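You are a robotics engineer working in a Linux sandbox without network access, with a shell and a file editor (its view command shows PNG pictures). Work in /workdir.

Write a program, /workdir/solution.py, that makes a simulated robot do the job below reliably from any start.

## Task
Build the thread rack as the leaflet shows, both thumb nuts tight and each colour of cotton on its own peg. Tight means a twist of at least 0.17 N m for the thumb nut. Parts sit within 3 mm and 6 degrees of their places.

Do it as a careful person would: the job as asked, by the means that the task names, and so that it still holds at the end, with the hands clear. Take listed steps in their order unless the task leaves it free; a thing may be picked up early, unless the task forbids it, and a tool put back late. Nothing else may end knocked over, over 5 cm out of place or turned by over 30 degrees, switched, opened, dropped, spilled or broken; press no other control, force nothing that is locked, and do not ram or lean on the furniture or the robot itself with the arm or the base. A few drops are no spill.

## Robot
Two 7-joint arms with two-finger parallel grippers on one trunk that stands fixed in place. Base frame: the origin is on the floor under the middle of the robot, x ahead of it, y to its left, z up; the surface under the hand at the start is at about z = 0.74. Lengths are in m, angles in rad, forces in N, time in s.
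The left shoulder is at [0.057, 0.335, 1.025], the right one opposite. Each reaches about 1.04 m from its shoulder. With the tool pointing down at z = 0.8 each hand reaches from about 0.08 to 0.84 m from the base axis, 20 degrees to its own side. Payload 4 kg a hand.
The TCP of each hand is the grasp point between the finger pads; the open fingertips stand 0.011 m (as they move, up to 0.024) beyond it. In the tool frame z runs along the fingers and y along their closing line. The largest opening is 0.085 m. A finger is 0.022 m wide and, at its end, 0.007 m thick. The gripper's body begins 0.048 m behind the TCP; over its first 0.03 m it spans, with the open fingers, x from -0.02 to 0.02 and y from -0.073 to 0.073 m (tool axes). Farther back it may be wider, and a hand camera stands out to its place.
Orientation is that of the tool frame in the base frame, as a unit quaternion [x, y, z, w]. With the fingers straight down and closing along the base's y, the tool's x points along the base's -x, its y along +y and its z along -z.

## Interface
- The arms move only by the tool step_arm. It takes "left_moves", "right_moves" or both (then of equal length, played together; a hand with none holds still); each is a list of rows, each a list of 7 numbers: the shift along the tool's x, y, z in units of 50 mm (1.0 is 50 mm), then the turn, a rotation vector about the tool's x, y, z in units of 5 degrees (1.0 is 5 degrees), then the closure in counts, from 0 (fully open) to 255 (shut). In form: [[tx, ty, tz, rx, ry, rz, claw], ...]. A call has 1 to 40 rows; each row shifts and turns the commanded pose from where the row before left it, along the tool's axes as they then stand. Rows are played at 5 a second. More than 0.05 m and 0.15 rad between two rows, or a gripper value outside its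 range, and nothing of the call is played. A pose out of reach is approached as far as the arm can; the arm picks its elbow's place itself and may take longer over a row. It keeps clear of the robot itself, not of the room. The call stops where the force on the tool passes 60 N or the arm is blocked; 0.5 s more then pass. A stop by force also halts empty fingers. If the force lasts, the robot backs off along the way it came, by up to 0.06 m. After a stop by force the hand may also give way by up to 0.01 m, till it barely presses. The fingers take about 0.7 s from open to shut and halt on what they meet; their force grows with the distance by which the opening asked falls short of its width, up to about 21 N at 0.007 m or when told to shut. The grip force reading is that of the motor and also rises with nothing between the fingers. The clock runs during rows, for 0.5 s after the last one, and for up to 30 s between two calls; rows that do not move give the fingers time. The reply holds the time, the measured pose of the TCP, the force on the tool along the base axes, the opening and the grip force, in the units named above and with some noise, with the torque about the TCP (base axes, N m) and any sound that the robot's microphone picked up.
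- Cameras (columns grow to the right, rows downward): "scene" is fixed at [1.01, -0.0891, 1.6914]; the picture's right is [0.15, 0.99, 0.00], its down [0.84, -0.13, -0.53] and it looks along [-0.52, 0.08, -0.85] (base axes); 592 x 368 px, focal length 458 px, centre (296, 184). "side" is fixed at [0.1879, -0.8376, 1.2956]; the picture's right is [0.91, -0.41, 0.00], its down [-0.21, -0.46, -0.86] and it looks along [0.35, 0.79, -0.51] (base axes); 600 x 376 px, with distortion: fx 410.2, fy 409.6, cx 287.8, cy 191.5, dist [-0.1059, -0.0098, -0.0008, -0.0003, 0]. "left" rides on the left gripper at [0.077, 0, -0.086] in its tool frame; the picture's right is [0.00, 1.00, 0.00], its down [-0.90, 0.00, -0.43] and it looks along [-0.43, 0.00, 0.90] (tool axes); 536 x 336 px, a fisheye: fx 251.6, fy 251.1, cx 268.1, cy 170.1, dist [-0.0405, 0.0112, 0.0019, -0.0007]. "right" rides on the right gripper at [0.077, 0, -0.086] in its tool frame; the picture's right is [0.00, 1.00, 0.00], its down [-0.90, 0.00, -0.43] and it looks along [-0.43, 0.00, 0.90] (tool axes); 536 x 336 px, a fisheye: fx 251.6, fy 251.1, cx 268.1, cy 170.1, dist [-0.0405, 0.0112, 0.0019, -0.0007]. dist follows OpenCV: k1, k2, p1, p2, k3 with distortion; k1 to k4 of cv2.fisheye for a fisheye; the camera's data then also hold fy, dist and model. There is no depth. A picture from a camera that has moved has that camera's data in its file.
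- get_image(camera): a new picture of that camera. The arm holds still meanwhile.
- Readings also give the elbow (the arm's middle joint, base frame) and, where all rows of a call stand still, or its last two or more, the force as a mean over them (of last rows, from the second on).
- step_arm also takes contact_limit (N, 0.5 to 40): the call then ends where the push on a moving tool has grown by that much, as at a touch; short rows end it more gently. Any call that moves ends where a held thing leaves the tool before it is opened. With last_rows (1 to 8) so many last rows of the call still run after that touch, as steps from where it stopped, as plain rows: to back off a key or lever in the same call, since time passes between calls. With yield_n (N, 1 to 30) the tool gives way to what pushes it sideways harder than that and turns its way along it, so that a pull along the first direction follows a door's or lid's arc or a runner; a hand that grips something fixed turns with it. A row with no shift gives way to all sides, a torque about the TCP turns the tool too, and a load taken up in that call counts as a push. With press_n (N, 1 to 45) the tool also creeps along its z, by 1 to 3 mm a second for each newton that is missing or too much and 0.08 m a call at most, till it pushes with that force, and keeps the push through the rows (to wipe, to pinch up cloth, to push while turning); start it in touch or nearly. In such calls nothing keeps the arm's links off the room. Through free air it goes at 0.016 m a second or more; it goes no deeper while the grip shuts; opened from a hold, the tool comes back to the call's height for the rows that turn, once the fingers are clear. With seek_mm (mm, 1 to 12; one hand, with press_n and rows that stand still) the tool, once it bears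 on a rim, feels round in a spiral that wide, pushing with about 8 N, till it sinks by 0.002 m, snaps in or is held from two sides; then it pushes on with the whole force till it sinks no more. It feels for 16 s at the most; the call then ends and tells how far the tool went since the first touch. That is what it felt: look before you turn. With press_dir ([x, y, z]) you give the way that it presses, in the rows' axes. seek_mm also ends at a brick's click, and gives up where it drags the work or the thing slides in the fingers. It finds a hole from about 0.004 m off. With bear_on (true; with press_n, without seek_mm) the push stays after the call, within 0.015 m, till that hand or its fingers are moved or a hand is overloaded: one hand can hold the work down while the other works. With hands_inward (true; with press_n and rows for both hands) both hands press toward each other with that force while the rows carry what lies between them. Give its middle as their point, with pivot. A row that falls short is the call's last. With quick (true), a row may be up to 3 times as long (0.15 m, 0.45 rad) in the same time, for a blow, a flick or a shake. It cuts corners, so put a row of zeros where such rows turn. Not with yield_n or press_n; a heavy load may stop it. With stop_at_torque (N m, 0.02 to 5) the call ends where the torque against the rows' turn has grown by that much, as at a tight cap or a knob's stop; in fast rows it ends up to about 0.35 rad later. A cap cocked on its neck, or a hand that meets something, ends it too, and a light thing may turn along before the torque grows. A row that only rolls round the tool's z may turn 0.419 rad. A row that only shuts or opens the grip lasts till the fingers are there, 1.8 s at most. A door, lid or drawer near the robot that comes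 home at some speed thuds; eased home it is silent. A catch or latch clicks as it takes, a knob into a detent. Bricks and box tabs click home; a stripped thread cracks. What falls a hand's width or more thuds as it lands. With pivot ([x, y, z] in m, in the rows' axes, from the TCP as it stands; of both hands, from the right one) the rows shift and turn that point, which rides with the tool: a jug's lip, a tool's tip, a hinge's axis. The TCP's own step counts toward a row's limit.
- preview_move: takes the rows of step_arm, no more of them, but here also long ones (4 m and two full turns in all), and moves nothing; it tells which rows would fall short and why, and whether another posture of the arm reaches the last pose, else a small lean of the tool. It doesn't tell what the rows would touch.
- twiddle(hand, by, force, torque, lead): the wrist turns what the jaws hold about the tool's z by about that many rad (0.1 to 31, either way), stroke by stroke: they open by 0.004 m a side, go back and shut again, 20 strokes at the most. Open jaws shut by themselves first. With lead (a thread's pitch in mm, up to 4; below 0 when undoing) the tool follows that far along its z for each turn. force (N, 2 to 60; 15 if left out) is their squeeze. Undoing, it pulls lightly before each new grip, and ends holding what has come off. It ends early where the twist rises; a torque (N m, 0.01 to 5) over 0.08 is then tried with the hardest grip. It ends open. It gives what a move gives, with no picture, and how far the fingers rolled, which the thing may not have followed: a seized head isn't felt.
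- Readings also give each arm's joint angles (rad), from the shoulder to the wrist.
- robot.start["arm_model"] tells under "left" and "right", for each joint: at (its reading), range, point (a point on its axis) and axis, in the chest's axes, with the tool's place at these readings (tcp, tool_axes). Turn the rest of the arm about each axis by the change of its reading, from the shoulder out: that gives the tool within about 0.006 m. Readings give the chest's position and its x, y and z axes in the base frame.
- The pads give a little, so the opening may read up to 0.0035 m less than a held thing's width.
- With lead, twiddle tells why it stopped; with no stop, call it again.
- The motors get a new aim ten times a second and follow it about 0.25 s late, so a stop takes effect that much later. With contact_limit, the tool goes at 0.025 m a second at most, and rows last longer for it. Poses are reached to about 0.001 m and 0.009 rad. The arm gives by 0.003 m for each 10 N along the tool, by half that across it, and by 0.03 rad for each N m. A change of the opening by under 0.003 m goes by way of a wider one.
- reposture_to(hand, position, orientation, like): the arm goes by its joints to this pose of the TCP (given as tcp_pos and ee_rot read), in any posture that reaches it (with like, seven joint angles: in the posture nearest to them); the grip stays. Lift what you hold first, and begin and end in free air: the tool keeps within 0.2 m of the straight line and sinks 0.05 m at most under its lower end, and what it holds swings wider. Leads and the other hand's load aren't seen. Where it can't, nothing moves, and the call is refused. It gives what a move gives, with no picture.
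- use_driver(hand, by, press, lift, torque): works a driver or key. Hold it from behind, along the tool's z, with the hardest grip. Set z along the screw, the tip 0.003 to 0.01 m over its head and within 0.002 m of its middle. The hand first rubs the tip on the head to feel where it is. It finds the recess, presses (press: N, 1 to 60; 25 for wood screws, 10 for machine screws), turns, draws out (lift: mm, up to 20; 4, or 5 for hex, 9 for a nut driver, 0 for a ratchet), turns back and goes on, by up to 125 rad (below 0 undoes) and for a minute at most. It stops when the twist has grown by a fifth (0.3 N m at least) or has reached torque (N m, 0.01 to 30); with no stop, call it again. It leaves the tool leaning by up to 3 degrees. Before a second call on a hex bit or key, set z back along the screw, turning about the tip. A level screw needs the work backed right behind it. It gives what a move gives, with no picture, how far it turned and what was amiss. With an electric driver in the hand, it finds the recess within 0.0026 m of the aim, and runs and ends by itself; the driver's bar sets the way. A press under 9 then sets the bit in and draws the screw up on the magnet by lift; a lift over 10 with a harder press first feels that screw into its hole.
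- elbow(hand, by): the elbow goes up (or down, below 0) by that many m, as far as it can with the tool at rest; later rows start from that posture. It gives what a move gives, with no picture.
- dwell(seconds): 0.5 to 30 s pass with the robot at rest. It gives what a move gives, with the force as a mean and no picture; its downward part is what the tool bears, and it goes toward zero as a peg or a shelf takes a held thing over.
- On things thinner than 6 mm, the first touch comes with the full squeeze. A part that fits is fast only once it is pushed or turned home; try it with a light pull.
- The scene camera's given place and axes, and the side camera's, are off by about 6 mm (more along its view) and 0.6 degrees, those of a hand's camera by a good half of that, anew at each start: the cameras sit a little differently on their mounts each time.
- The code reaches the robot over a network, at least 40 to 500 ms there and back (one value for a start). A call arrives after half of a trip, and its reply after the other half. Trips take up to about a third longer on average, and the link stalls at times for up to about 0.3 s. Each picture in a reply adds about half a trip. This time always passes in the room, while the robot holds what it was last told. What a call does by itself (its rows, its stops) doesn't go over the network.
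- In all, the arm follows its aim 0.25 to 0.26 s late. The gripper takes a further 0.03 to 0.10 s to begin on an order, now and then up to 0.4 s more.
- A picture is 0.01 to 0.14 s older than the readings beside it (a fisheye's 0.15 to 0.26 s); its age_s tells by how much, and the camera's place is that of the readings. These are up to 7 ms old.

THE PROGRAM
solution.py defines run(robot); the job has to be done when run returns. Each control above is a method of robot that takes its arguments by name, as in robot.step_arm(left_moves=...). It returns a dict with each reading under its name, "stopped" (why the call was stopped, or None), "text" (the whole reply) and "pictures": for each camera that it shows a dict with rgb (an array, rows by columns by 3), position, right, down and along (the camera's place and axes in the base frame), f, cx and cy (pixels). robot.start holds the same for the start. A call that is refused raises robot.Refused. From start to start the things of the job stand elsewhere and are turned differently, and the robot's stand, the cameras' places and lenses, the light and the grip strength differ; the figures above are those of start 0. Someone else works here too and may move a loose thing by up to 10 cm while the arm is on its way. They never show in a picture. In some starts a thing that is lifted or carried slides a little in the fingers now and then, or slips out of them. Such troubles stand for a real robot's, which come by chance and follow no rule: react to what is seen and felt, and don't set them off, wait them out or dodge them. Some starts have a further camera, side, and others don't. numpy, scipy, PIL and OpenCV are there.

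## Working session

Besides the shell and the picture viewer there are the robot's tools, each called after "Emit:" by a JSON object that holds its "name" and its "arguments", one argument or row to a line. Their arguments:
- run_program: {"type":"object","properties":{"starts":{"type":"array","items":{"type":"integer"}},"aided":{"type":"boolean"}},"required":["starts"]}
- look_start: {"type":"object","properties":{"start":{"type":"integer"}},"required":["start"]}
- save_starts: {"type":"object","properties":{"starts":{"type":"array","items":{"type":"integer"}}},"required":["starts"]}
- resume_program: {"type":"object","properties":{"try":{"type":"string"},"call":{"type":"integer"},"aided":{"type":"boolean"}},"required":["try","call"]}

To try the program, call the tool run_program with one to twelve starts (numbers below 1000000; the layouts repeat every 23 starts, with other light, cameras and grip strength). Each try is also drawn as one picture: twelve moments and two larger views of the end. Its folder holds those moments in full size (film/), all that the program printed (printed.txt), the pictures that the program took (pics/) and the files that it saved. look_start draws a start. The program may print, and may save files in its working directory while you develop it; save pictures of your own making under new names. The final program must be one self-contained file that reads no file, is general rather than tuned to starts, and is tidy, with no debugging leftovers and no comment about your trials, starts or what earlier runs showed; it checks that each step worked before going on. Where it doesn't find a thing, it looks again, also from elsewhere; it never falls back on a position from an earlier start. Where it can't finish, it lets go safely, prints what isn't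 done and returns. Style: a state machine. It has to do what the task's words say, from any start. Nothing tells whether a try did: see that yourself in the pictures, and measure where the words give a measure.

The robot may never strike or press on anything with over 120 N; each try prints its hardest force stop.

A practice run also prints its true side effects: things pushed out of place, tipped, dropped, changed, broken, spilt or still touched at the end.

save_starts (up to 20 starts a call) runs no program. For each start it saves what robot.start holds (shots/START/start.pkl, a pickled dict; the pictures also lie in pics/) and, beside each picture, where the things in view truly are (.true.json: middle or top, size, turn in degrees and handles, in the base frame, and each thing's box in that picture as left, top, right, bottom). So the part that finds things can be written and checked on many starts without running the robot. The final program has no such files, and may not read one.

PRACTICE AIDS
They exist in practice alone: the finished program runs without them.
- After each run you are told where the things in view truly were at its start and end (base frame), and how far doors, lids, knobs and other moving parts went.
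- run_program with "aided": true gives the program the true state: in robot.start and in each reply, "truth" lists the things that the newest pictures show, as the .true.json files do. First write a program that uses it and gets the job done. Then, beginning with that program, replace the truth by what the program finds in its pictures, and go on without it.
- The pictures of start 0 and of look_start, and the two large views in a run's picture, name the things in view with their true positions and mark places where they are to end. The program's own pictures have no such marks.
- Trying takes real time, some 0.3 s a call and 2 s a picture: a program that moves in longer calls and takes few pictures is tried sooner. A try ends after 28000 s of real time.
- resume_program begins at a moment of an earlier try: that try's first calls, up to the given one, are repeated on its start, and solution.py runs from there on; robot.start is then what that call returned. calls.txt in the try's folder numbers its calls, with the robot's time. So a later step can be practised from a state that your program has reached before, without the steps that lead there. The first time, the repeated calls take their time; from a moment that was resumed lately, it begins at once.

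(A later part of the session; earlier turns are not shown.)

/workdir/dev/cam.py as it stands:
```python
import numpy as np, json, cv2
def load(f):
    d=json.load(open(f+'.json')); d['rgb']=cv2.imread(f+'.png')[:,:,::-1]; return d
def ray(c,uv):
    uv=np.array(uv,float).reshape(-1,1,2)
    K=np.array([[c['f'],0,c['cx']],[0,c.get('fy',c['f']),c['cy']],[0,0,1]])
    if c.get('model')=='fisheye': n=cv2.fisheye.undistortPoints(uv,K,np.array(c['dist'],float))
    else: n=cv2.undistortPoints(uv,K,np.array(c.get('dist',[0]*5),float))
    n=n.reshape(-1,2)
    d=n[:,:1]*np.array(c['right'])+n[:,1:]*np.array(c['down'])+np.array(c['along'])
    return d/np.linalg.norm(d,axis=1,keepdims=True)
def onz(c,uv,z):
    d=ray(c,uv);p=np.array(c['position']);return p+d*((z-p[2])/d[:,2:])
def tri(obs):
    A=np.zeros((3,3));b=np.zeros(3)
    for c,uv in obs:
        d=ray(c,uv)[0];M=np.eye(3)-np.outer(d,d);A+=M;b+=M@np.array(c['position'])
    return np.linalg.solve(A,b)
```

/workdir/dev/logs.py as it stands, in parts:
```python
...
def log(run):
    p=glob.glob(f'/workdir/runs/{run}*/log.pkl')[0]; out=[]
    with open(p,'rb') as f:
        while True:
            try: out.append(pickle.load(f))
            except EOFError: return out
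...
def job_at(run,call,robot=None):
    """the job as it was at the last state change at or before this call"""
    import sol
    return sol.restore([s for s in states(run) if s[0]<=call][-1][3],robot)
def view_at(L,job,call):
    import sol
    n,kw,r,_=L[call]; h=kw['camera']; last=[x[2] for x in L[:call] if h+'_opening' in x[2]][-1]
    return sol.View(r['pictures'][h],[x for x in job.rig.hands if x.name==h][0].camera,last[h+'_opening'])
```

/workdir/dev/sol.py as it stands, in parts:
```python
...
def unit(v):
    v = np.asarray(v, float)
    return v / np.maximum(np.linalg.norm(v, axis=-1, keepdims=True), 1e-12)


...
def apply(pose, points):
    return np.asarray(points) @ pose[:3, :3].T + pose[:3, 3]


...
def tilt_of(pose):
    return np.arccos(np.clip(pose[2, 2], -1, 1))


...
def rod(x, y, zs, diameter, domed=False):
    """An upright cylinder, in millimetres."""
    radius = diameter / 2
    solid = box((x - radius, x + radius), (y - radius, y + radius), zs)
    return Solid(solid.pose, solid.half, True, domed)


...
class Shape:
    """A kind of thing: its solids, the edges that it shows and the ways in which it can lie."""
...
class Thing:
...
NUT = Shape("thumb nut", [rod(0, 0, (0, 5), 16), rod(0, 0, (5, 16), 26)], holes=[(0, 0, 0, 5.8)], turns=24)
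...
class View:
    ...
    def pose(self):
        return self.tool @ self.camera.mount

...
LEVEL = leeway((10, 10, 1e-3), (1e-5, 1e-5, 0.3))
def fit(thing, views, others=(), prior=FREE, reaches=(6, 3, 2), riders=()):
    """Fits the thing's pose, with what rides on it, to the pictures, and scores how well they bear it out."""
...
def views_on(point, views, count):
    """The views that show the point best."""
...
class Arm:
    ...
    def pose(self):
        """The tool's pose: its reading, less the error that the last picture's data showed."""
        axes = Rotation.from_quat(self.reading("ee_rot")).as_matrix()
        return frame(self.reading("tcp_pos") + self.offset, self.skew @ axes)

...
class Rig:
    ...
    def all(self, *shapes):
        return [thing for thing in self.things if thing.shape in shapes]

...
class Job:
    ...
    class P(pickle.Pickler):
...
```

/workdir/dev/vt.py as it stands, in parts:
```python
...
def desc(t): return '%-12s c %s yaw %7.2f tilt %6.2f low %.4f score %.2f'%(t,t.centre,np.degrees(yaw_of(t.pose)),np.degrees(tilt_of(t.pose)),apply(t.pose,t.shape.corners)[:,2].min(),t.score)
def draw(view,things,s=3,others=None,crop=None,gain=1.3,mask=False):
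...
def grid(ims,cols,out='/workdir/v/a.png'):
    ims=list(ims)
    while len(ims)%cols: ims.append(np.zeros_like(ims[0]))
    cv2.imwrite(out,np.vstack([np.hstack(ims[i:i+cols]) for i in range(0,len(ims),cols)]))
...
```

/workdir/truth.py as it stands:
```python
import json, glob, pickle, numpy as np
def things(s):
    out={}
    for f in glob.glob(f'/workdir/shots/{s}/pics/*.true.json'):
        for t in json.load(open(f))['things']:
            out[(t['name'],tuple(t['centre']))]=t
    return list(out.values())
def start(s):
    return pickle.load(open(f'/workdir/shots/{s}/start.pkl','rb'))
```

```bash
cd /workdir
cat > dev/sm.py <<'E'
import sys,glob,re,collections
for d in sorted(glob.glob('/workdir/runs/%s*'%sys.argv[1])):
    L=open(d+'/notes.txt').read().split('\n'); P=collections.OrderedDict(); 
    for l in L:
        m=re.search(r'== (\w+) (.*) cpu',l)
        if m:
            e=P.setdefault(m[2],dict(t=float(l.split()[0]),p=0,s=0,h=0)); e['s']+=m[1]=='stop_over'
        if 'PECK' in l: e['p']+=1
        if 'HOME' in l: e['h']+=1
    print(d.split('/')[-1],' '.join('%s@%d:%d%s%s'%(k.replace(' reel','').replace(' thumb','').replace(' ','_'),e['t'],e['p'],'s'*e['s'],'h'*(e['h']-1)) for k,e in P.items()), [l for l in L if 'cpu' in l][-1].split()[-1]+'cpu')
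E
python3 dev/sm.py 017; grep -h "PECK.*side\|HOME.*side\|PECK tie\|PECK.*nut" runs/017_start{7,0,1}/notes.txt | cut -c1-150
```

```text
017_start0 base@0:0 left_side@215:2 right_side@287:2 bottom_rail@329:2 middle_rail@393:2 top_rail@431:2 white@471:1 grey@509:1hh brown@552:1hhh black@613:1 green@649:1 teal@690:7 blue@766:1 purple@801:2 red@843:1 orange@882:2 yellow@927:6 pink@1038:7h tie_bar@1281:2 left_nut@1358:1 125cpu
017_start1 base@0:0 left_side@171:2s right_side@258:2s bottom_rail@333:2 middle_rail@390:2 top_rail@421:2 white@451:1 grey@478:1 brown@504:1 black@532:1h green@567:1 teal@599:1 blue@629:1 purple@660:1 red@697:1 orange@726:2 yellow@762:1 pink@792:2 tie_bar@825:2 left_nut@877:2 right_nut@1611:0 144cpu
017_start3 base@0:0 left_side@160:2 right_side@213:2 bottom_rail@249:2 middle_rail@298:2 top_rail@329:0 48cpu
017_start7 base@0:0 left_side@216:2 right_side@280:2 bottom_rail@327:2 middle_rail@389:2 top_rail@445:2 white@483:2 grey@526:1 brown@561:1 black@597:1 green@634:1hh teal@689:1 blue@725:1h purple@765:1 red@806:1 orange@842:1 yellow@880:1 pink@922:1 tie_bar@962:2 left_nut@1031:7 85cpu
 265.1 c121 p55 PECK left side 0 [ 0. -3.] -> [-0.  -3.6  3.   0.8 -3.4 11.9] free [-0.5 -1.6 -0.1]
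 271.0 c124 p56 PECK left side 1 [0.  0.5] -> [ 0.3 -0.2  4.1  0.3 -0.2  4. ] free [ 0.5 -0.1 -1. ]
 273.8 c126 p57 HOME left side [ 0.5 -0.8 -0.4  0.2 -0.8 -0.2] [0.8 0.2 0.4]
 312.8 c144 p63 PECK right side 0 [ 0. -3.] -> [ 0.1 -4.4  3.8 -0.7 -4.1 14. ] free [ 0.1  0.  -0.9]
 317.9 c147 p64 PECK right side 1 [0.  0.5] -> [-0.2 -0.2  4.   0.2 -0.2  3.8] free [ 1.3 -1.3 -2.2]
 320.8 c149 p65 HOME right side [-0.4 -0.3  0.1  0.  -0.3  0.1] [ 2.2 -0.7  1.6]
1017.9 c501 p205 PECK tie bar 0 [0. 0.] -> [ 0.5  0.2 14.7  0.7 -0.5 23.3] free [-0.2  1.  -0.3]
1022.6 c504 p206 PECK tie bar 1 [0. 0.] -> [-0.7  0.1 13.6 -0.7 -0.3 14. ] free [-0.8  0.  -0.5]
1059.9 c522 p213 PECK left thumb nut 0 [0. 0.] -> [-0.5 -0.2 10.3] stop [-0.5 -0.2  0.3]
1065.6 c525 p214 PECK left thumb nut 0 [0.5 0.2] -> [ 1.2 -0.6 10.6] stop [-0.1 -0.2  0.4]
1071.1 c528 p215 PECK left thumb nut 0 [0.2 0.8] -> [-0.1  1.6 10.3] stop [-0.1  0.6  2. ]
1077.0 c531 p216 PECK left thumb nut 0 [0.5 0.5] -> [-0.2  0.3 10. ] stop [ 0.  -0.7  0.2]
1082.8 c534 p217 PECK left thumb nut 0 [-0.2 -1.2] -> [-0.3 -1.7 10.5] stop [ 0.3 -0.2  0.5]
1088.5 c537 p218 PECK left thumb nut 0 [1.  0.8] -> [ 1.9  0.7 10.6] stop [-0.1  0.6  0.1]
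1095.1 c540 p219 PECK left thumb nut 0 [-1.5  0. ] -> [-1.7 -0.9  6.1] free [-0.1  0.4 -0.8]
 272.1 c124 p55 PECK left side 0 [ 0. -3.] -> [-1.  -3.6  3.1  0.  -3.4 12.2] free [ 2.1  0.  -1.1]
 277.2 c127 p56 PECK left side 1 [0.  0.5] -> [-0.4  0.8  2.8 -0.4  0.8  4. ] free [ 1.2 -3.1 -0.3]
 280.2 c129 p57 HOME left side [-0.8  0.6  0.6 -0.4  0.6  0.1] [ 0.3 -3.1  2.9]
 317.2 c147 p63 PECK right side 0 [ 0. -3.] -> [-0.6 -3.5  3.4  0.  -3.3 12.4] free [-0.5  0.3 -0.1]
 322.5 c150 p64 PECK right side 1 [0.  0.5] -> [-0.5  0.6  4.3 -0.6  0.6  5. ] free [ 0.8 -0.7 -2.2]
 325.4 c152 p65 HOME right side [-0.2  0.5  0.3 -0.1  0.5 -0.2] [ 0.2 -0.2  2.2]
1344.4 c667 p268 PECK tie bar 0 [0. 0.] -> [-0.6  1.8 15.2 -0.3  1.1 24.8] free [ 0.7 -1.  -0.9]
1349.5 c670 p269 PECK tie bar 1 [0. 0.] -> [-0.2  2.  15.4 -0.2  0.6 14.8] free [-0.4 -1.2  0.3]
1387.2 c689 p276 PECK left thumb nut 0 [0. 0.] -> [-0.7  0.9  6.4] free [0.7 0.  1. ]
 246.4 c136 p59 PECK left side 0 [ 0. -3.] -> [-0.1 -6.9  1.5 -0.7 -6.3 16.5] stop [-0.1 -1.8  0.7]
 250.8 c139 p60 PECK left side 1 [0.  0.5] -> [0.2 0.8 4.7 0.5 0.8 4.9] free [-0.1 -2.1 -1.3]
 253.0 c141 p61 HOME left side [0.2 1.  1.5 0.6 1.  0.8] [-0.6 -2.5  4.9]
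 320.9 c174 p71 PECK right side 0 [ 0. -3.] -> [-0.4 -3.3  3.4 -0.7 -3.  12.5] free [ 1.8  1.6 -1.2]
 325.5 c177 p72 PECK right side 1 [0.  0.5] -> [-0.4  0.7  4.5 -0.   0.7  4.3] free [-0.1  1.5  0.3]
 327.5 c179 p73 HOME right side [-0.4  0.2 -0.  -0.3  0.2 -0.3] [0.8 2.4 2.9]
 866.6 c520 p202 PECK tie bar 0 [0. 0.] -> [-0.4  0.  13.9 -0.1 -0.1 24.3] free [-0.9 -0.4 -0.2]
 870.1 c523 p203 PECK tie bar 1 [0. 0.] -> [ 0.4 -0.1 15.4  0.4 -0.2 14.8] free [-1.1 -0.4  0. ]
 917.6 c556 p217 PECK left thumb nut 0 [0. 0.] -> [-1.5 -0.5  4.4] free [ 0.6  0.3 -0.7]
1057.8 c651 p260 PECK left thumb nut 0 [0. 0.] -> [-0.5  0.1  5.8] free [ 0.3 -0.2 -0.3]
```

```bash
cd /workdir
cat > dev/rt.py <<'E'
import sys,glob,pickle,numpy as np
for d in sorted(glob.glob('/workdir/runs/%s*'%sys.argv[1])):
    f=open(d+'/log.pkl','rb'); R=[]; t=0
    while True:
        try: n,kw,r,dt=pickle.load(f)
        except EOFError: break
        t=r.get('time_s',t); R.append((t,dt*(n=='get_image'),dt*(n!='get_image'),n=='get_image'))
    R=np.array(R,float); print(d[-10:],'real %.0f'%R[:,1:3].sum(),'pics %d %.0f'%(R[:,3].sum(),R[:,1].sum()),'| move real/sim per 200s:',' '.join('%.1f'%(R[(R[:,0]>a)&(R[:,0]<=a+200),2].sum()/200) for a in range(int(R[0,0]),int(t),200)))
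E
python3 dev/rt.py 017; python3 dev/rt.py 016; du -sh runs; df -h . | tail -1
```

```text
017_start0 real 2163 pics 316 573 | move real/sim per 200s: 0.6 0.8 1.0 1.4 1.4 1.2 1.1 0.5
017_start1 real 4290 pics 500 715 | move real/sim per 200s: 0.6 1.0 1.2 1.5 1.2 2.2 4.0 3.4 1.0 0.8 0.9 0.0
017_start3 real 1105 pics 312 449 | move real/sim per 200s: 0.7 1.0 0.8 0.8 0.1
017_start7 real 10327 pics 365 667 | move real/sim per 200s: 0.6 0.8 1.0 1.2 1.5 2.2 2.5 2.8 2.5 3.1 3.1 4.0 2.7 3.0 3.6 2.9 3.0 2.8 2.1 2.5 0.3
016_start7 real 280 pics 28 42 | move real/sim per 200s: 0.9 0.3
2.5G	runs
/dev/vda        252G  4.3G   77G   6% /
```

```bash
cd /workdir && sed -n '/== pick left thumb nut/,$p' runs/017_start7/notes.txt | grep -v "confirm base\|refit left side\|== screw" | cut -c1-190 | head -60
```

```text
1031.9 c509 p208 == pick left thumb nut cpu 65
1037.1 c511 p209 confirm thumb nut 0.46 42 [-0.9 -1.1  0.   0.   0.   0. ]
1040.8 c512 p209 down None [-0.3  0.   0.   0.2 -0.1 -0.2] [-0.3  0.3  0.4]
1042.2 c513 p209 shut 23.90 [-0.3  0.1  0.2]
1044.8 c515 p210 hold thumb nut firm 0.41 24 [-1.   0.4 -0.  -0.1 -0.   0. ] loose 0.52 [  0.7   0.4  -3.   -0.2 -28.4   0.1]
1044.8 c515 p210 == place left thumb nut cpu 66
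1049.5 c517 p211 hold thumb nut firm 0.38 21 [ 0.   0.2  0.  -0.  -0.   0. ] loose 0.42 [ 0.   0.  -0.3  0.1 -1.9  0.1]
1052.8 c519 p212 hold thumb nut firm 0.40 22 [-0.1  0.1  0.   0.  -0.   0. ] loose 0.45 [-2.   0.1  3.2 -0.  24.   0. ]
1059.9 c522 p213 hold thumb nut firm 0.52 24 [-0.  0.  0.  0.  0.  0.] loose 0.53 [ 0.4  0.  -0.4  0.1  1.2  0. ]
1059.9 c522 p213 PECK left thumb nut 0 [0. 0.] -> [-0.5 -0.2 10.3] stop [-0.5 -0.2  0.3]
1065.6 c525 p214 hold thumb nut firm 0.52 24 [-0.  0.  0.  0.  0.  0.] loose 0.53 [ 0.3  0.1 -0.4  0.1  1.2  0. ]
1065.6 c525 p214 PECK left thumb nut 0 [0.5 0.2] -> [ 1.2 -0.6 10.6] stop [-0.1 -0.2  0.4]
1071.1 c528 p215 hold thumb nut firm 0.50 24 [-0.  0.  0.  0.  0.  0.] loose 0.50 [ 0.  -0.  -0.   0.1  0.5  0. ]
1071.1 c528 p215 PECK left thumb nut 0 [0.2 0.8] -> [-0.1  1.6 10.3] stop [-0.1  0.6  2. ]
1077.0 c531 p216 hold thumb nut firm 0.53 23 [-0.  0.  0.  0.  0.  0.] loose 0.54 [ 0.4  0.1 -0.4  0.1  1.4  0. ]
1077.0 c531 p216 PECK left thumb nut 0 [0.5 0.5] -> [-0.2  0.3 10. ] stop [ 0.  -0.7  0.2]
1082.8 c534 p217 hold thumb nut firm 0.53 24 [-0. -0.  0.  0.  0.  0.] loose 0.53 [ 0.1  0.  -0.1  0.1  1.   0. ]
1082.8 c534 p217 PECK left thumb nut 0 [-0.2 -1.2] -> [-0.3 -1.7 10.5] stop [ 0.3 -0.2  0.5]
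1088.5 c537 p218 hold thumb nut firm 0.51 23 [-0.  0.  0.  0.  0.  0.] loose 0.52 [ 0.5  0.1 -0.6  0.1  1.3  0. ]
1088.5 c537 p218 PECK left thumb nut 0 [1.  0.8] -> [ 1.9  0.7 10.6] stop [-0.1  0.6  0.1]
1095.1 c540 p219 hold thumb nut firm 0.46 23 [ 0.2  0.1 -0.   0.  -0.   0. ] loose 0.53 [ 0.7  0.  -0.9 -0.  -1.8 -0. ]
1095.1 c540 p219 PECK left thumb nut 0 [-1.5  0. ] -> [-1.7 -0.9  6.1] free [-0.1  0.4 -0.8]
1095.1 c540 p219 == check left thumb nut cpu 69
1099.7 c543 p220   refit left thumb nut 0.58 42 [-0.1 -0.8  1.9  0.4  0.1 -0. ] off [-0.1 -0.8  7.9]
1099.7 c543 p220   astray 0.60 [ 0.1 -0.8  8.4]
1099.7 c543 p220 == choose left thumb nut cpu 70
1099.7 c543 p220 == start_screwing left thumb nut cpu 70
1099.7 c543 p220 stroke right 5.29 [300.  45.] pitch 0.00 [ 0.   0.  28.7]
1111.2 c546 p221 down None [-0.3 -0.1  0.1  0.1 -0.1  0.4] [-0.6  0.2 -0.5]
1120.0 c548 p221 turned None 24.80 [ 0.2 -0.9 -0.2] [3. 0. 1.] 44.55
1129.2 c551 p222   refit left thumb nut 0.58 41 [-0.5  0.6 -0.9 -0.1 -0.7  0. ] off [-0.6 -0.3  7. ]
1139.3 c553 p222 turned None 24.00 [-0.3 -0.8 -1.1] [-3. -1. -2.] 44.94
1149.0 c556 p223   refit left thumb nut 0.55 41 [-0.   0.  -0.5 -0.1 -0.1 -0. ] off [-0.6 -0.3  6.5]
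1158.6 c558 p223 turned None 25.10 [-0.4  0.9  0.6] [-5.  0. -1.] 44.79
1167.6 c561 p224   refit left thumb nut 0.55 41 [-0.2  0.1 -0.9 -0.  -0.4 -0. ] off [-0.9 -0.2  5.5]
1177.5 c563 p224 turned None 24.60 [-0.8 -0.5 -0.6] [-1. -1.  1.] 44.78
1186.5 c566 p225   refit left thumb nut 0.57 41 [-0.1 -0.3 -0.4  0.1 -0.1 -0. ] off [-0.9 -0.4  5.2]
1195.9 c568 p225 turned None 24.10 [-1.   0.1  0.5] [ 2. -1.  1.] 44.71
1205.0 c571 p226   refit left thumb nut 0.57 41 [ 0.1  0.1 -1.   0.2 -0.3  0. ] off [-0.8 -0.3  4.2]
1214.5 c573 p226 turned None 24.80 [ 0.  -0.4  0.9] [0. 6. 1.] 44.68
1223.4 c576 p227   refit left thumb nut 0.56 41 [ 0.1  0.  -0.7 -0.1 -0.1 -0. ] off [-0.8 -0.3  3.5]
1232.9 c578 p227 turned None 24.80 [-1.3 -0.6  0. ] [-5.  3.  2.] 44.83
1241.8 c581 p228   refit left thumb nut 0.60 41 [ 0.   0.2 -0.5 -0.1 -0.2 -0. ] off [-0.7 -0.1  2.9]
1251.5 c583 p228 turned None 23.90 [ 0.4  0.6 -0.1] [6. 2. 0.] 45.16
1260.4 c586 p229   refit left thumb nut 0.56 41 [ 0.2 -0.5 -0.8  0.1  0.   0. ] off [-0.5 -0.5  2.1]
1270.6 c588 p229 turned None 24.60 [-0.1  0.2  0.3] [-3.  1. -2.] 44.97
1279.5 c591 p230   refit left thumb nut 0.58 41 [ 0.7  0.3 -0.1 -0.2  0.7  0. ] off [ 0.2 -0.2  2. ]
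1292.2 c593 p230 turned None 24.60 [1.  0.2 0.6] [2. 2. 3.] 44.91
1301.1 c596 p231   refit left thumb nut 0.56 41 [-0.1  0.2 -0.2  0.  -0.   0. ] off [ 0.1 -0.1  1.8]
1313.8 c598 p231 turned None 24.80 [1.2 1.2 2.5] [ 1. -3.  5.] 44.94
1322.8 c601 p232   refit left thumb nut 0.57 41 [ 0.1 -0.2 -0.4  0.1  0.1 -0. ] off [ 0.2 -0.3  1.4]
1335.5 c603 p232 turned None 24.80 [ 0.8 -1.3  0.1] [-6. -4.  5.] 44.46
1344.4 c606 p233   refit left thumb nut 0.56 41 [-0.  -0.5 -0.1  0.2 -0.2  0. ] off [ 0.2 -0.8  1.4]
1357.1 c608 p233 turned None 24.80 [-0.4  0.8 -0.2] [-1. -4.  5.] 44.70
1366.5 c611 p234   refit left thumb nut 0.56 41 [-0.2  0.3  0.2 -0.  -0.1  0. ] off [-0.1 -0.5  1.6]
1379.2 c613 p234 turned None 24.80 [-0.3 -0.3  1. ] [ 1. -2.  3.] 45.08
1388.3 c616 p235   refit left thumb nut 0.54 41 [ 0.3  0.4  0.1 -0.1  0.1 -0. ] off [ 0.3 -0.1  1.7]
1400.9 c618 p235 turned None 25.00 [ 0.9  0.5 -0.5] [ 2. -3. -2.] 45.12
1409.9 c621 p236   refit left thumb nut 0.57 41 [-0.1  0.  -0.1  0.  -0.  -0. ] off [ 0.1 -0.1  1.6]
1414.2 c623 p236 == choose left thumb nut cpu 71
```

```bash
cd /workdir
sed -n '/== plan left thumb nut/,/== plan right thumb/p' runs/017_start1/notes.txt | grep -v "confirm base\|refit left side\|== screw\|confirm.*reel" | cut -c1-170 | head -120
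```

```text
 877.0 c528 p205 == plan left thumb nut cpu 71
 877.0 c528 p205 plan left thumb nut right 3.81 pitch 0.00 grip [ 0.   0.  28.7] from [256.6 194.9 748. ] stop None
 877.0 c528 p205 == pick left thumb nut cpu 71
 889.3 c531 p206 confirm thumb nut 0.07 42 [-1.   0.8  0.   0.   0.  -0. ]
 889.3 c531 p206 == search_near left thumb nut cpu 71
 897.8 c543 p212 confirm thumb nut 0.44 79 [ 3.4 -0.8  0.   0.   0.   0. ]
 897.8 c543 p212 found thumb nut 1 [(0.51, [238, 219, 750], 8)]
 897.8 c543 p212 == choose left thumb nut cpu 72
 897.8 c543 p212 == plan left thumb nut cpu 72
 897.8 c543 p212 plan left thumb nut right 3.24 pitch 8.78 grip [ 0.   0.  28.7] from [238.5 219.8 750.9] stop None
 897.8 c543 p212 == pick left thumb nut cpu 73
 901.1 c545 p213 confirm thumb nut 0.40 42 [-0.6  0.3 -0.  -0.  -0.  -5.7]
 903.9 c546 p213 down None [-0.4 -0.2 -0.7  0.1  0.1  0.1] [-0.3  0.7 -0.7]
 904.9 c547 p213 shut 24.60 [-0.3 -0.1  0.5]
 907.0 c549 p214 hold thumb nut firm 0.44 24 [-0.1  0.3 -0.  -0.  -0.   0. ] loose 0.57 [  0.7   0.4  -1.8  -0.2 -28.1   0.1]
 907.0 c549 p214 == place left thumb nut cpu 73
 910.5 c551 p215 hold thumb nut firm 0.38 23 [-0.1 -0.  -0.   0.  -0.   0. ] loose 0.56 [-11.5  -0.3  11.5   0.2  -3.4   0. ]
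 912.2 c553 p216 hold thumb nut firm 0.57 21 [0.1 0.  0.  0.  0.  0. ] loose 0.57 [-0.2  0.   0.4  0.   0.3  0. ]
 917.6 c556 p217 hold thumb nut firm 0.57 21 [ 0.1 -0.   0.   0.   0.   0. ] loose 0.58 [-0.2 -0.   0.5  0.   0.3  0. ]
 917.6 c556 p217 PECK left thumb nut 0 [0. 0.] -> [-1.5 -0.5  4.4] free [ 0.6  0.3 -0.7]
 917.6 c556 p217 == check left thumb nut cpu 74
 921.2 c559 p218   refit left thumb nut 0.14 24 [ 0.3 -0.6 -0.5  0.2  0.1 -0. ] off [ 0.3 -0.6  3.9]
 921.2 c559 p218   astray 0.22 [ 0.4 -2.6  7. ]
 930.0 c565 p221   refit left thumb nut 0.12 120 [-1.7  0.4  3.7 -0.5 -0.4 -0. ] off [-1.7  0.4  8.1]
 930.0 c565 p221   astray 0.13 [-2.6  1.3  1.5]
 930.0 c565 p221 == search_near left thumb nut cpu 75
 943.7 c577 p227 confirm thumb nut 0.48 109 [-2.9  0.7 -0.   0.  -0.  -0. ]
 943.7 c577 p227 found thumb nut 1 []
 943.7 c577 p227 == search_all left thumb nut cpu 78
1019.4 c636 p255 confirm thumb nut 0.47 143 [ 0.1 -0.2  0.  -0.  -0.  -0. ]
1019.4 c636 p255 found thumb nut 1 []
1019.4 c636 p255 == choose left thumb nut cpu 88
1019.4 c636 p255 == plan left thumb nut cpu 88
1019.4 c636 p255 plan left thumb nut right 3.84 pitch 0.00 grip [-0.   0.  28.7] from [481.3  86.2 748. ] stop None
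1019.4 c636 p255 == pick left thumb nut cpu 88
1039.8 c640 p256 confirm thumb nut 0.40 38 [ 0.8  0.5  0.  -0.  -0.  -0. ]
1042.5 c641 p256 down None [ 0.7 -0.4  0.2 -0.  -0.1  0.2] [-0.4  0.2 -0.3]
1043.7 c642 p256 shut 24.60 [-0.2 -0.1  0.1]
1045.9 c644 p257 hold thumb nut firm 0.40 24 [-0.5  0.3 -0.   0.   0.  -0. ] loose 0.49 [-0.9  0.3  0.2 -0.1 -5.3  0. ]
1045.9 c644 p257 == place left thumb nut cpu 88
1049.4 c646 p258 hold thumb nut firm 0.29 24 [ 0.2 -0.   0.   0.   0.   0. ] loose 0.38 [ 1.5  0.  -1.4  0.  10.6  0. ]
1051.8 c648 p259 hold thumb nut firm 0.34 24 [ 0.1  0.  -0.  -0.  -0.   0. ] loose 0.41 [-1.   0.   1.2 -0.  -5.2  0. ]
1057.8 c651 p260 hold thumb nut firm 0.47 24 [ 0.1 -0.  -0.  -0.1 -0.   0. ] loose 0.49 [ 0.1 -0.  -0.  -0.1 -0.9 -0. ]
1057.8 c651 p260 PECK left thumb nut 0 [0. 0.] -> [-0.5  0.1  5.8] free [ 0.3 -0.2 -0.3]
1057.8 c651 p260 == check left thumb nut cpu 90
1061.4 c654 p261   refit left thumb nut 0.46 42 [ 0.  -0.3  0.   0.1 -0.7 -0. ] off [ 0.  -0.3  5.8]
1061.4 c654 p261   astray 0.48 [ 0.3 -0.3  6. ]
1061.4 c654 p261 == choose left thumb nut cpu 91
1061.4 c654 p261 == start_screwing left thumb nut cpu 91
1061.4 c654 p261 stroke left 5.26 [285.  15.] pitch 0.00 [ 0.   0.  28.7]
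1075.6 c658 p262 down None [ 0.9 -1.8  1.   0.2  0.1 -0.2] [-0.2  0.1  1. ]
1077.0 c659 p262   homed [-1.   0.2 -0.2 -0.1 -0.4  0.1] [ 0.  -0.7 -0.8]
1085.6 c661 p262 turned None 24.10 [0.  1.5 0.5] [ 2. -3.  0.] 15.03
1094.2 c664 p263   refit left thumb nut 0.60 42 [ 0.3  0.8  1.   0.7 -0.1 -0. ] off [0.3 0.5 6.8]
1102.7 c666 p263 turned None 24.20 [ 0.2 -0.2 -3.4] [-2.  2.  3.] 14.74
1111.4 c669 p264   refit left thumb nut 0.54 42 [ 0.6  0.1 -0.4  0.4  0.4  0. ] off [0.9 0.6 6.4]
1119.9 c671 p264 turned None 24.20 [ 0.6 -0.1  2.3] [2. 1. 5.] 15.11
1128.5 c674 p265   refit left thumb nut 0.53 42 [ 0.6 -0.3 -0.5  0.5 -0.3 -0. ] off [1.5 0.4 6. ]
1137.2 c676 p265 turned None 24.10 [-1.   0.3  1.6] [1. 1. 3.] 15.06
1145.8 c679 p266   refit left thumb nut 0.58 42 [ 0.2  0.4 -1.   0.2  0.3  0. ] off [1.7 0.9 5. ]
1154.5 c681 p266 turned None 24.20 [ 0.3 -1.8 -0.6] [ 3. -7. -2.] 15.08
1163.1 c684 p267   refit left thumb nut 0.58 42 [ 0.1  0.4 -0.3  0.2 -0.4  0. ] off [1.7 1.3 4.7]
1171.6 c686 p267 turned None 23.80 [-0.6  0.3  0.1] [-4. -3. -5.] 15.13
1180.2 c689 p268   refit left thumb nut 0.56 42 [ 0.2 -0.3 -0.9  0.2  0.   0. ] off [1.9 1.  3.8]
1188.8 c691 p268 turned None 24.00 [-0.7 -1.1  2.7] [-1.  4. -2.] 14.79
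1197.4 c694 p269   refit left thumb nut 0.57 42 [ 0.2 -0.4 -0.7  0.2 -0.3 -0. ] off [2.1 0.7 3.1]
1208.3 c696 p269 turned None 24.10 [-1.2 -3.   0.7] [2. 1. 3.] 14.83
1216.8 c699 p270   refit left thumb nut 0.58 42 [-0.9  0.  -0.2  0.1 -0.5 -0. ] off [1.3 0.7 2.9]
1220.2 c701 p270 turned stopped in row 7 (left hand): the torque 24.40 [ 0.7 -0.5  0.6] [-2. -2.  5.] 246.14
1223.0 c704 p271   refit left thumb nut 0.55 42 [ 0.3 -0.1 -0.5 -0.1 -0.   0. ] off [1.6 0.6 2.4]
1223.0 c704 p271 == tighten left thumb nut cpu 92
1226.3 c708 p271 twist [ 1. -1.  1. -4.] [ 0.1 -0.2 -0.1]
1231.2 c714 p271 twist [ 0.9 -2.1 -2.1 -0.2] [-1.9  1.9  2.1]
1231.2 c714 p271 tighten 0.03 -0.00 0.03
1235.1 c719 p271 twist [4. 5. 3. 4.] [-2.1  0.7  2.8]
1235.1 c719 p271 tighten 0.06 0.05 0.06
1239.0 c724 p271 twist [8.1 5.1 8.1 5.1] [ 0.9 -2.5  2.5]
1239.0 c724 p271 tighten 0.09 0.07 0.09
1243.0 c729 p271 twist [12.1  9.1  7.1  7.1] [-0.5 -2.5  3.1]
1243.0 c729 p271 tighten 0.12 0.10 0.12
1246.9 c734 p271 twist [12.1 12.1  7.1  7.1] [-1.5 -1.4  3.3]
1246.9 c734 p271 tighten 0.15 0.10 0.15
1250.8 c739 p271 twist [ 5.1 11.1 12.1  8.1] [-1.8 -1.9  2.8]
1250.8 c739 p271 tighten 0.18 0.10 0.18
1254.9 c744 p271 twist [15.1  6.1  9.1  9.1] [-1.8 -1.6  4.6]
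1254.9 c744 p271 tighten 0.21 0.11 0.21
1258.9 c749 p271 twist [14.1  7.1  9.1  8. ] [-1.4 -1.2  3.1]
1258.9 c749 p271 tighten 0.24 0.10 0.24
1262.8 c754 p271 twist [15.1 16.   9.1  9.1] [-1.3 -0.9  3.2]
1262.8 c754 p271 tighten 0.27 0.13 0.28
1266.7 c759 p271 twist [17. 20. 11. 10.] [ 0.4 -1.2  3.4]
1266.7 c759 p271 tighten 0.30 0.15 0.30
1270.7 c764 p271 twist [23. 20. 10. 12.] [ 0.  -1.4  4.7]
1270.7 c764 p271 tighten 0.33 0.17 0.34
1274.8 c769 p271 twist [18. 18. 12. 14.] [ 0.  -1.7  4.3]
1274.8 c769 p271 tighten 0.36 0.16 0.36
1278.8 c774 p271 twist [21.1 14.1 12.1 14.1] [-0.7 -0.2  4.9]
1278.8 c774 p271 tighten 0.39 0.16 0.39
1282.7 c779 p271 twist [27.9 16.9 14.  14.9] [0.7 0.  5.7]
1282.7 c779 p271 tighten 0.42 0.19 0.42
1286.6 c784 p271 twist [21.9 15.9 12.9  9.9] [ 0.6 -0.2  4.7]
1286.6 c784 p271 tighten 0.45 0.16 0.46
1290.4 c787 p272   refit left thumb nut 0.59 42 [ 0.2  0.2  0.1 -0.1 -0.3 -0. ] off [1.8 0.8 2.5]
1293.4 c789 p272 turned stopped in row 5 (left hand): the torque 24.40 [0.6 0.  0.5] [-2. -1.  1.] 262.15
1295.8 c792 p273   refit left thumb nut 0.58 42 [ 0.2 -0.1  0.1 -0.  -0.1  0. ] off [2.  0.7 2.6]
1295.8 c792 p273 == tighten left thumb nut cpu 92
1299.0 c796 p273 twist [-1. -1. -2.  1.] [-0.4 -0.2 -0.1]
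1304.2 c802 p273 twist [18. 13. 13. 10.] [-0.   0.3 -0.1]
1304.2 c802 p273 tighten 0.03 0.14 0.02
1308.1 c807 p273 twist [17.1 12.1 16.1 12.1] [-2.3 -1.1 -0.1]
1308.1 c807 p273 tighten 0.06 0.15 0.06
1312.1 c812 p273 twist [19.1 14.  10.  13. ] [-0.5  0.5  0.3]
1312.1 c812 p273 tighten 0.09 0.15 0.10
1316.0 c817 p273 twist [17. 12. 10. 10.] [-0.1 -0.4 -0.1]
1316.0 c817 p273 tighten 0.12 0.13 0.12
1319.9 c822 p273 twist [15. 15. 11.  9.] [ 0.1  0.1 -0.3]
1319.9 c822 p273 tighten 0.15 0.13 0.15
1323.9 c827 p273 twist [16. 12. 16. 13.] [-0.   0.3  2.6]
1323.9 c827 p273 tighten 0.18 0.15 0.18
1327.9 c832 p273 twist [-4. -5. -3.  1.] [-0.   0.8  2.7]
```

```bash
cd /workdir/dev && cat > r5.py <<'E'
from vt import *
from logs import *
ims=[]
for run,cs in (('017_start7',(511,515,522,543,616)),('017_start1',(545,549,551,640,704))):
    L=log(run)
    for c in cs:
        job=job_at(run,c); v=view_at(L,job,c); held=any(h.load for h in job_at(run,c+1).rig.hands) and c not in(543,)
        p=apply(v.tool,[0,0,.018]) if c in (515,522,549,551,616,704) else apply(v.tool,[0,0,.058])
        ims.append(draw(v,[],s=4,crop=(p,48),gain=1.5))
    del L
grid(ims,5)
E
python3 r5.py
```

```text
(no output)
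```

View /workdir/v/a.png

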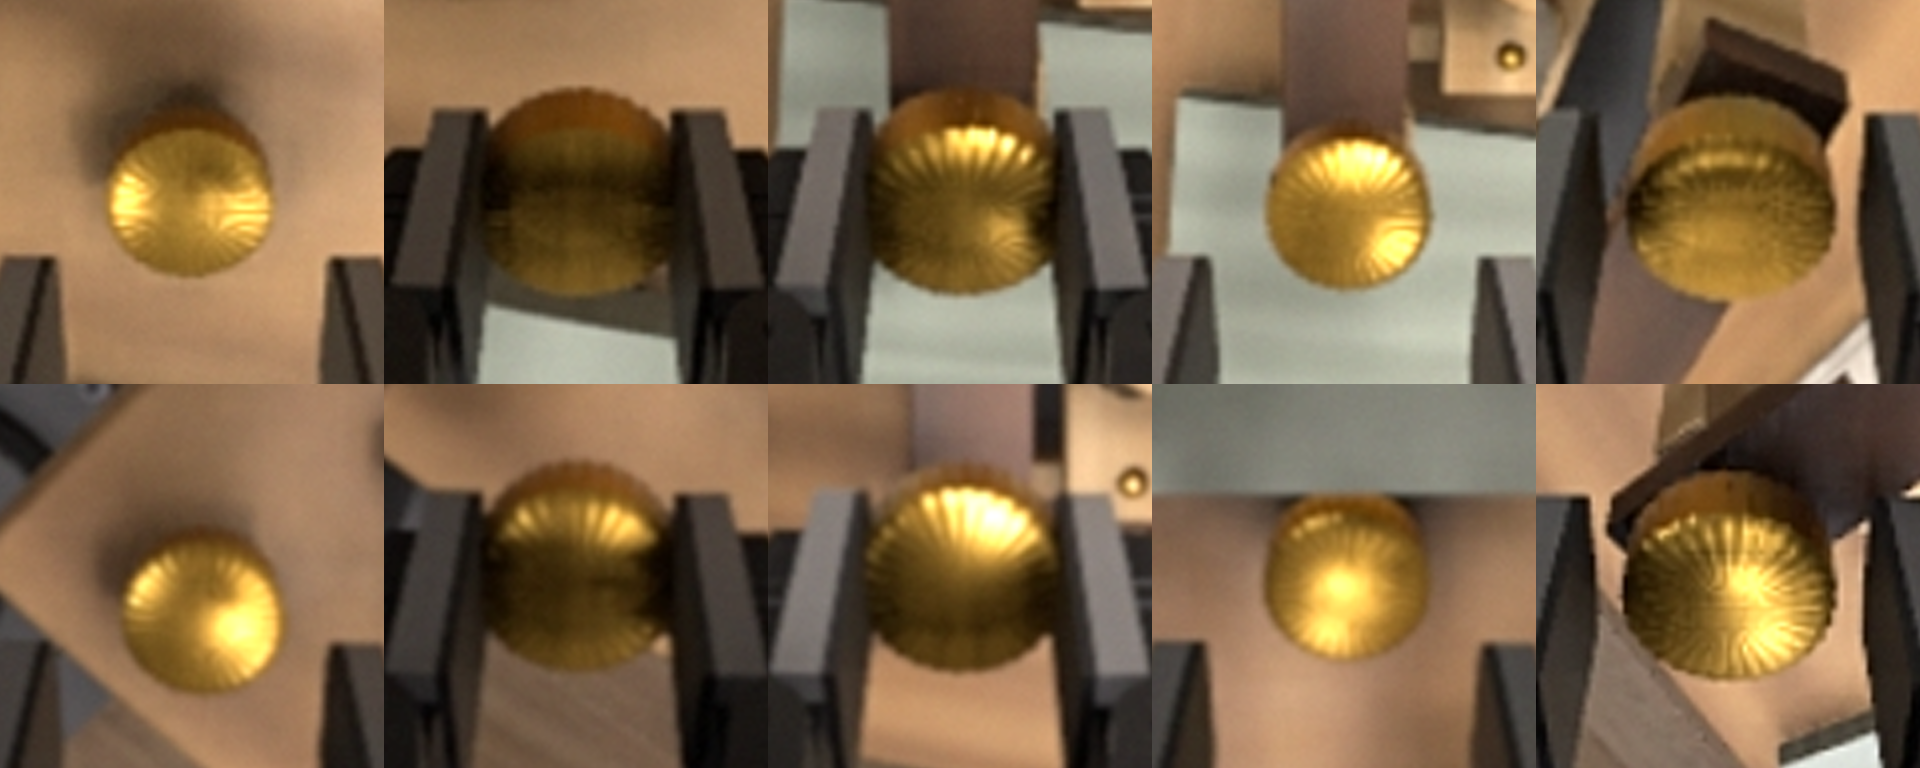

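```bash
cd /workdir/dev && cat > r6.py <<'E'
from vt import *
from logs import *
import pickle
P=[]
for run,c0,c1 in (('017_start7',509,512),('017_start0',668,682),('017_start1',636,641)):
    L=log(run); job=job_at(run,c0)
    V=[view_at(L,job,c) for c in range(20,c1) if L[c][0]=='get_image']
    for n in job.rig.all(NUT):
        vs=views_on(n.centre,V,14); print(run,desc(n),[round(np.linalg.norm(v.pose[:3,3]-n.centre),2) for v in vs])
        if tilt_of(n.pose)<.01: P.append((n,vs,[o for o in job.rig.things if o is not n and not o.placed]))
    del L,V
def mk(a,b,D,C): return Shape("nut",[rod(0,0,(0,a),C),rod(0,0,(a,b),D)],holes=[(0,0,0,5.8)],turns=24)
def ev(p):
    sh=mk(*p); return np.mean([fit(Thing(sh,n.pose),vs,o,LEVEL,(3,2,2)).score for n,vs,o in P])
np.set_printoptions(precision=3)
p=[5,16,26,16]
for it in range(2):
    for k,steps in ((2,(24.5,25,25.5,26,26.5)),(1,(14,15,16,17,18,19)),(0,(3,4,5,6,7,8)),(3,(12,14,16,18))):
        sc=np.array([ev(p[:k]+[s]+p[k+1:]) for s in steps]); p[k]=steps[int(np.argmax(sc))]; print(k,sc,p)
sh=mk(*p); ims=[]
for n,vs,o in P[:4]:
    t=fit(Thing(sh,n.pose),vs,o,LEVEL,(3,2,2))
    for v in sorted(vs,key=lambda v:unit(v.pose[:3,3]-n.centre)[2])[:3]+vs[:2]: ims.append(draw(v,[t],s=8,crop=(t.centre,22),gain=1.4))
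grid(ims,5)
E
python3 r6.py
```

```text
017_start7 thumb nut    c [ 0.6003 -0.1115  0.748 ] yaw   89.17 tilt   0.00 low 0.7400 score 0.59 [np.float64(0.17), np.float64(0.18), np.float64(0.18), np.float64(0.18), np.float64(0.19), np.float64(0.21), np.float64(0.21), np.float64(0.22), np.float64(0.22), np.float64(0.22), np.float64(0.22), np.float64(0.29), np.float64(0.29), np.float64(0.32)]
017_start7 thumb nut    c [ 0.461  -0.0464  0.748 ] yaw   89.13 tilt   0.00 low 0.7400 score 0.59 [np.float64(0.22), np.float64(0.22), np.float64(0.25), np.float64(0.25), np.float64(0.26), np.float64(0.26), np.float64(0.28), np.float64(0.28), np.float64(0.29), np.float64(0.29), np.float64(0.3), np.float64(0.31), np.float64(0.31), np.float64(0.32)]
017_start0 thumb nut    c [0.631  0.1059 0.748 ] yaw   88.43 tilt   0.01 low 0.7400 score 0.44 [np.float64(0.2), np.float64(0.2), np.float64(0.21), np.float64(0.22), np.float64(0.23), np.float64(0.24), np.float64(0.24), np.float64(0.24), np.float64(0.24), np.float64(0.25), np.float64(0.25), np.float64(0.25), np.float64(0.25), np.float64(0.25)]
017_start0 thumb nut    c [0.4805 0.3883 0.7605] yaw   84.53 tilt   3.86 low 0.7520 score 0.34 [np.float64(0.17), np.float64(0.19), np.float64(0.19), np.float64(0.21), np.float64(0.22), np.float64(0.22), np.float64(0.22), np.float64(0.27), np.float64(0.27), np.float64(0.27), np.float64(0.29), np.float64(0.3), np.float64(0.31), np.float64(0.32)]
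017_start1 thumb nut    c [0.4813 0.0862 0.748 ] yaw  132.10 tilt   0.00 low 0.7400 score 0.47 [np.float64(0.15), np.float64(0.15), np.float64(0.17), np.float64(0.18), np.float64(0.18), np.float64(0.2), np.float64(0.2), np.float64(0.2), np.float64(0.21), np.float64(0.21), np.float64(0.21), np.float64(0.23), np.float64(0.24), np.float64(0.26)]
2 [0.493 0.512 0.518 0.514 0.496] [5, 16, 25.5, 16]
1 [0.421 0.479 0.518 0.527 0.49  0.434] [5, 17, 25.5, 16]
0 [0.514 0.517 0.527 0.546 0.549 0.524] [7, 17, 25.5, 16]
3 [0.553 0.553 0.549 0.536] [7, 17, 25.5, 12]
2 [0.505 0.535 0.553 0.566 0.562] [7, 17, 26, 12]
1 [0.432 0.493 0.552 0.566 0.522 0.451] [7, 17, 26, 12]
0 [0.516 0.52  0.531 0.552 0.566 0.554] [7, 17, 26, 12]
3 [0.566 0.566 0.561 0.549] [7, 17, 26, 12]
```

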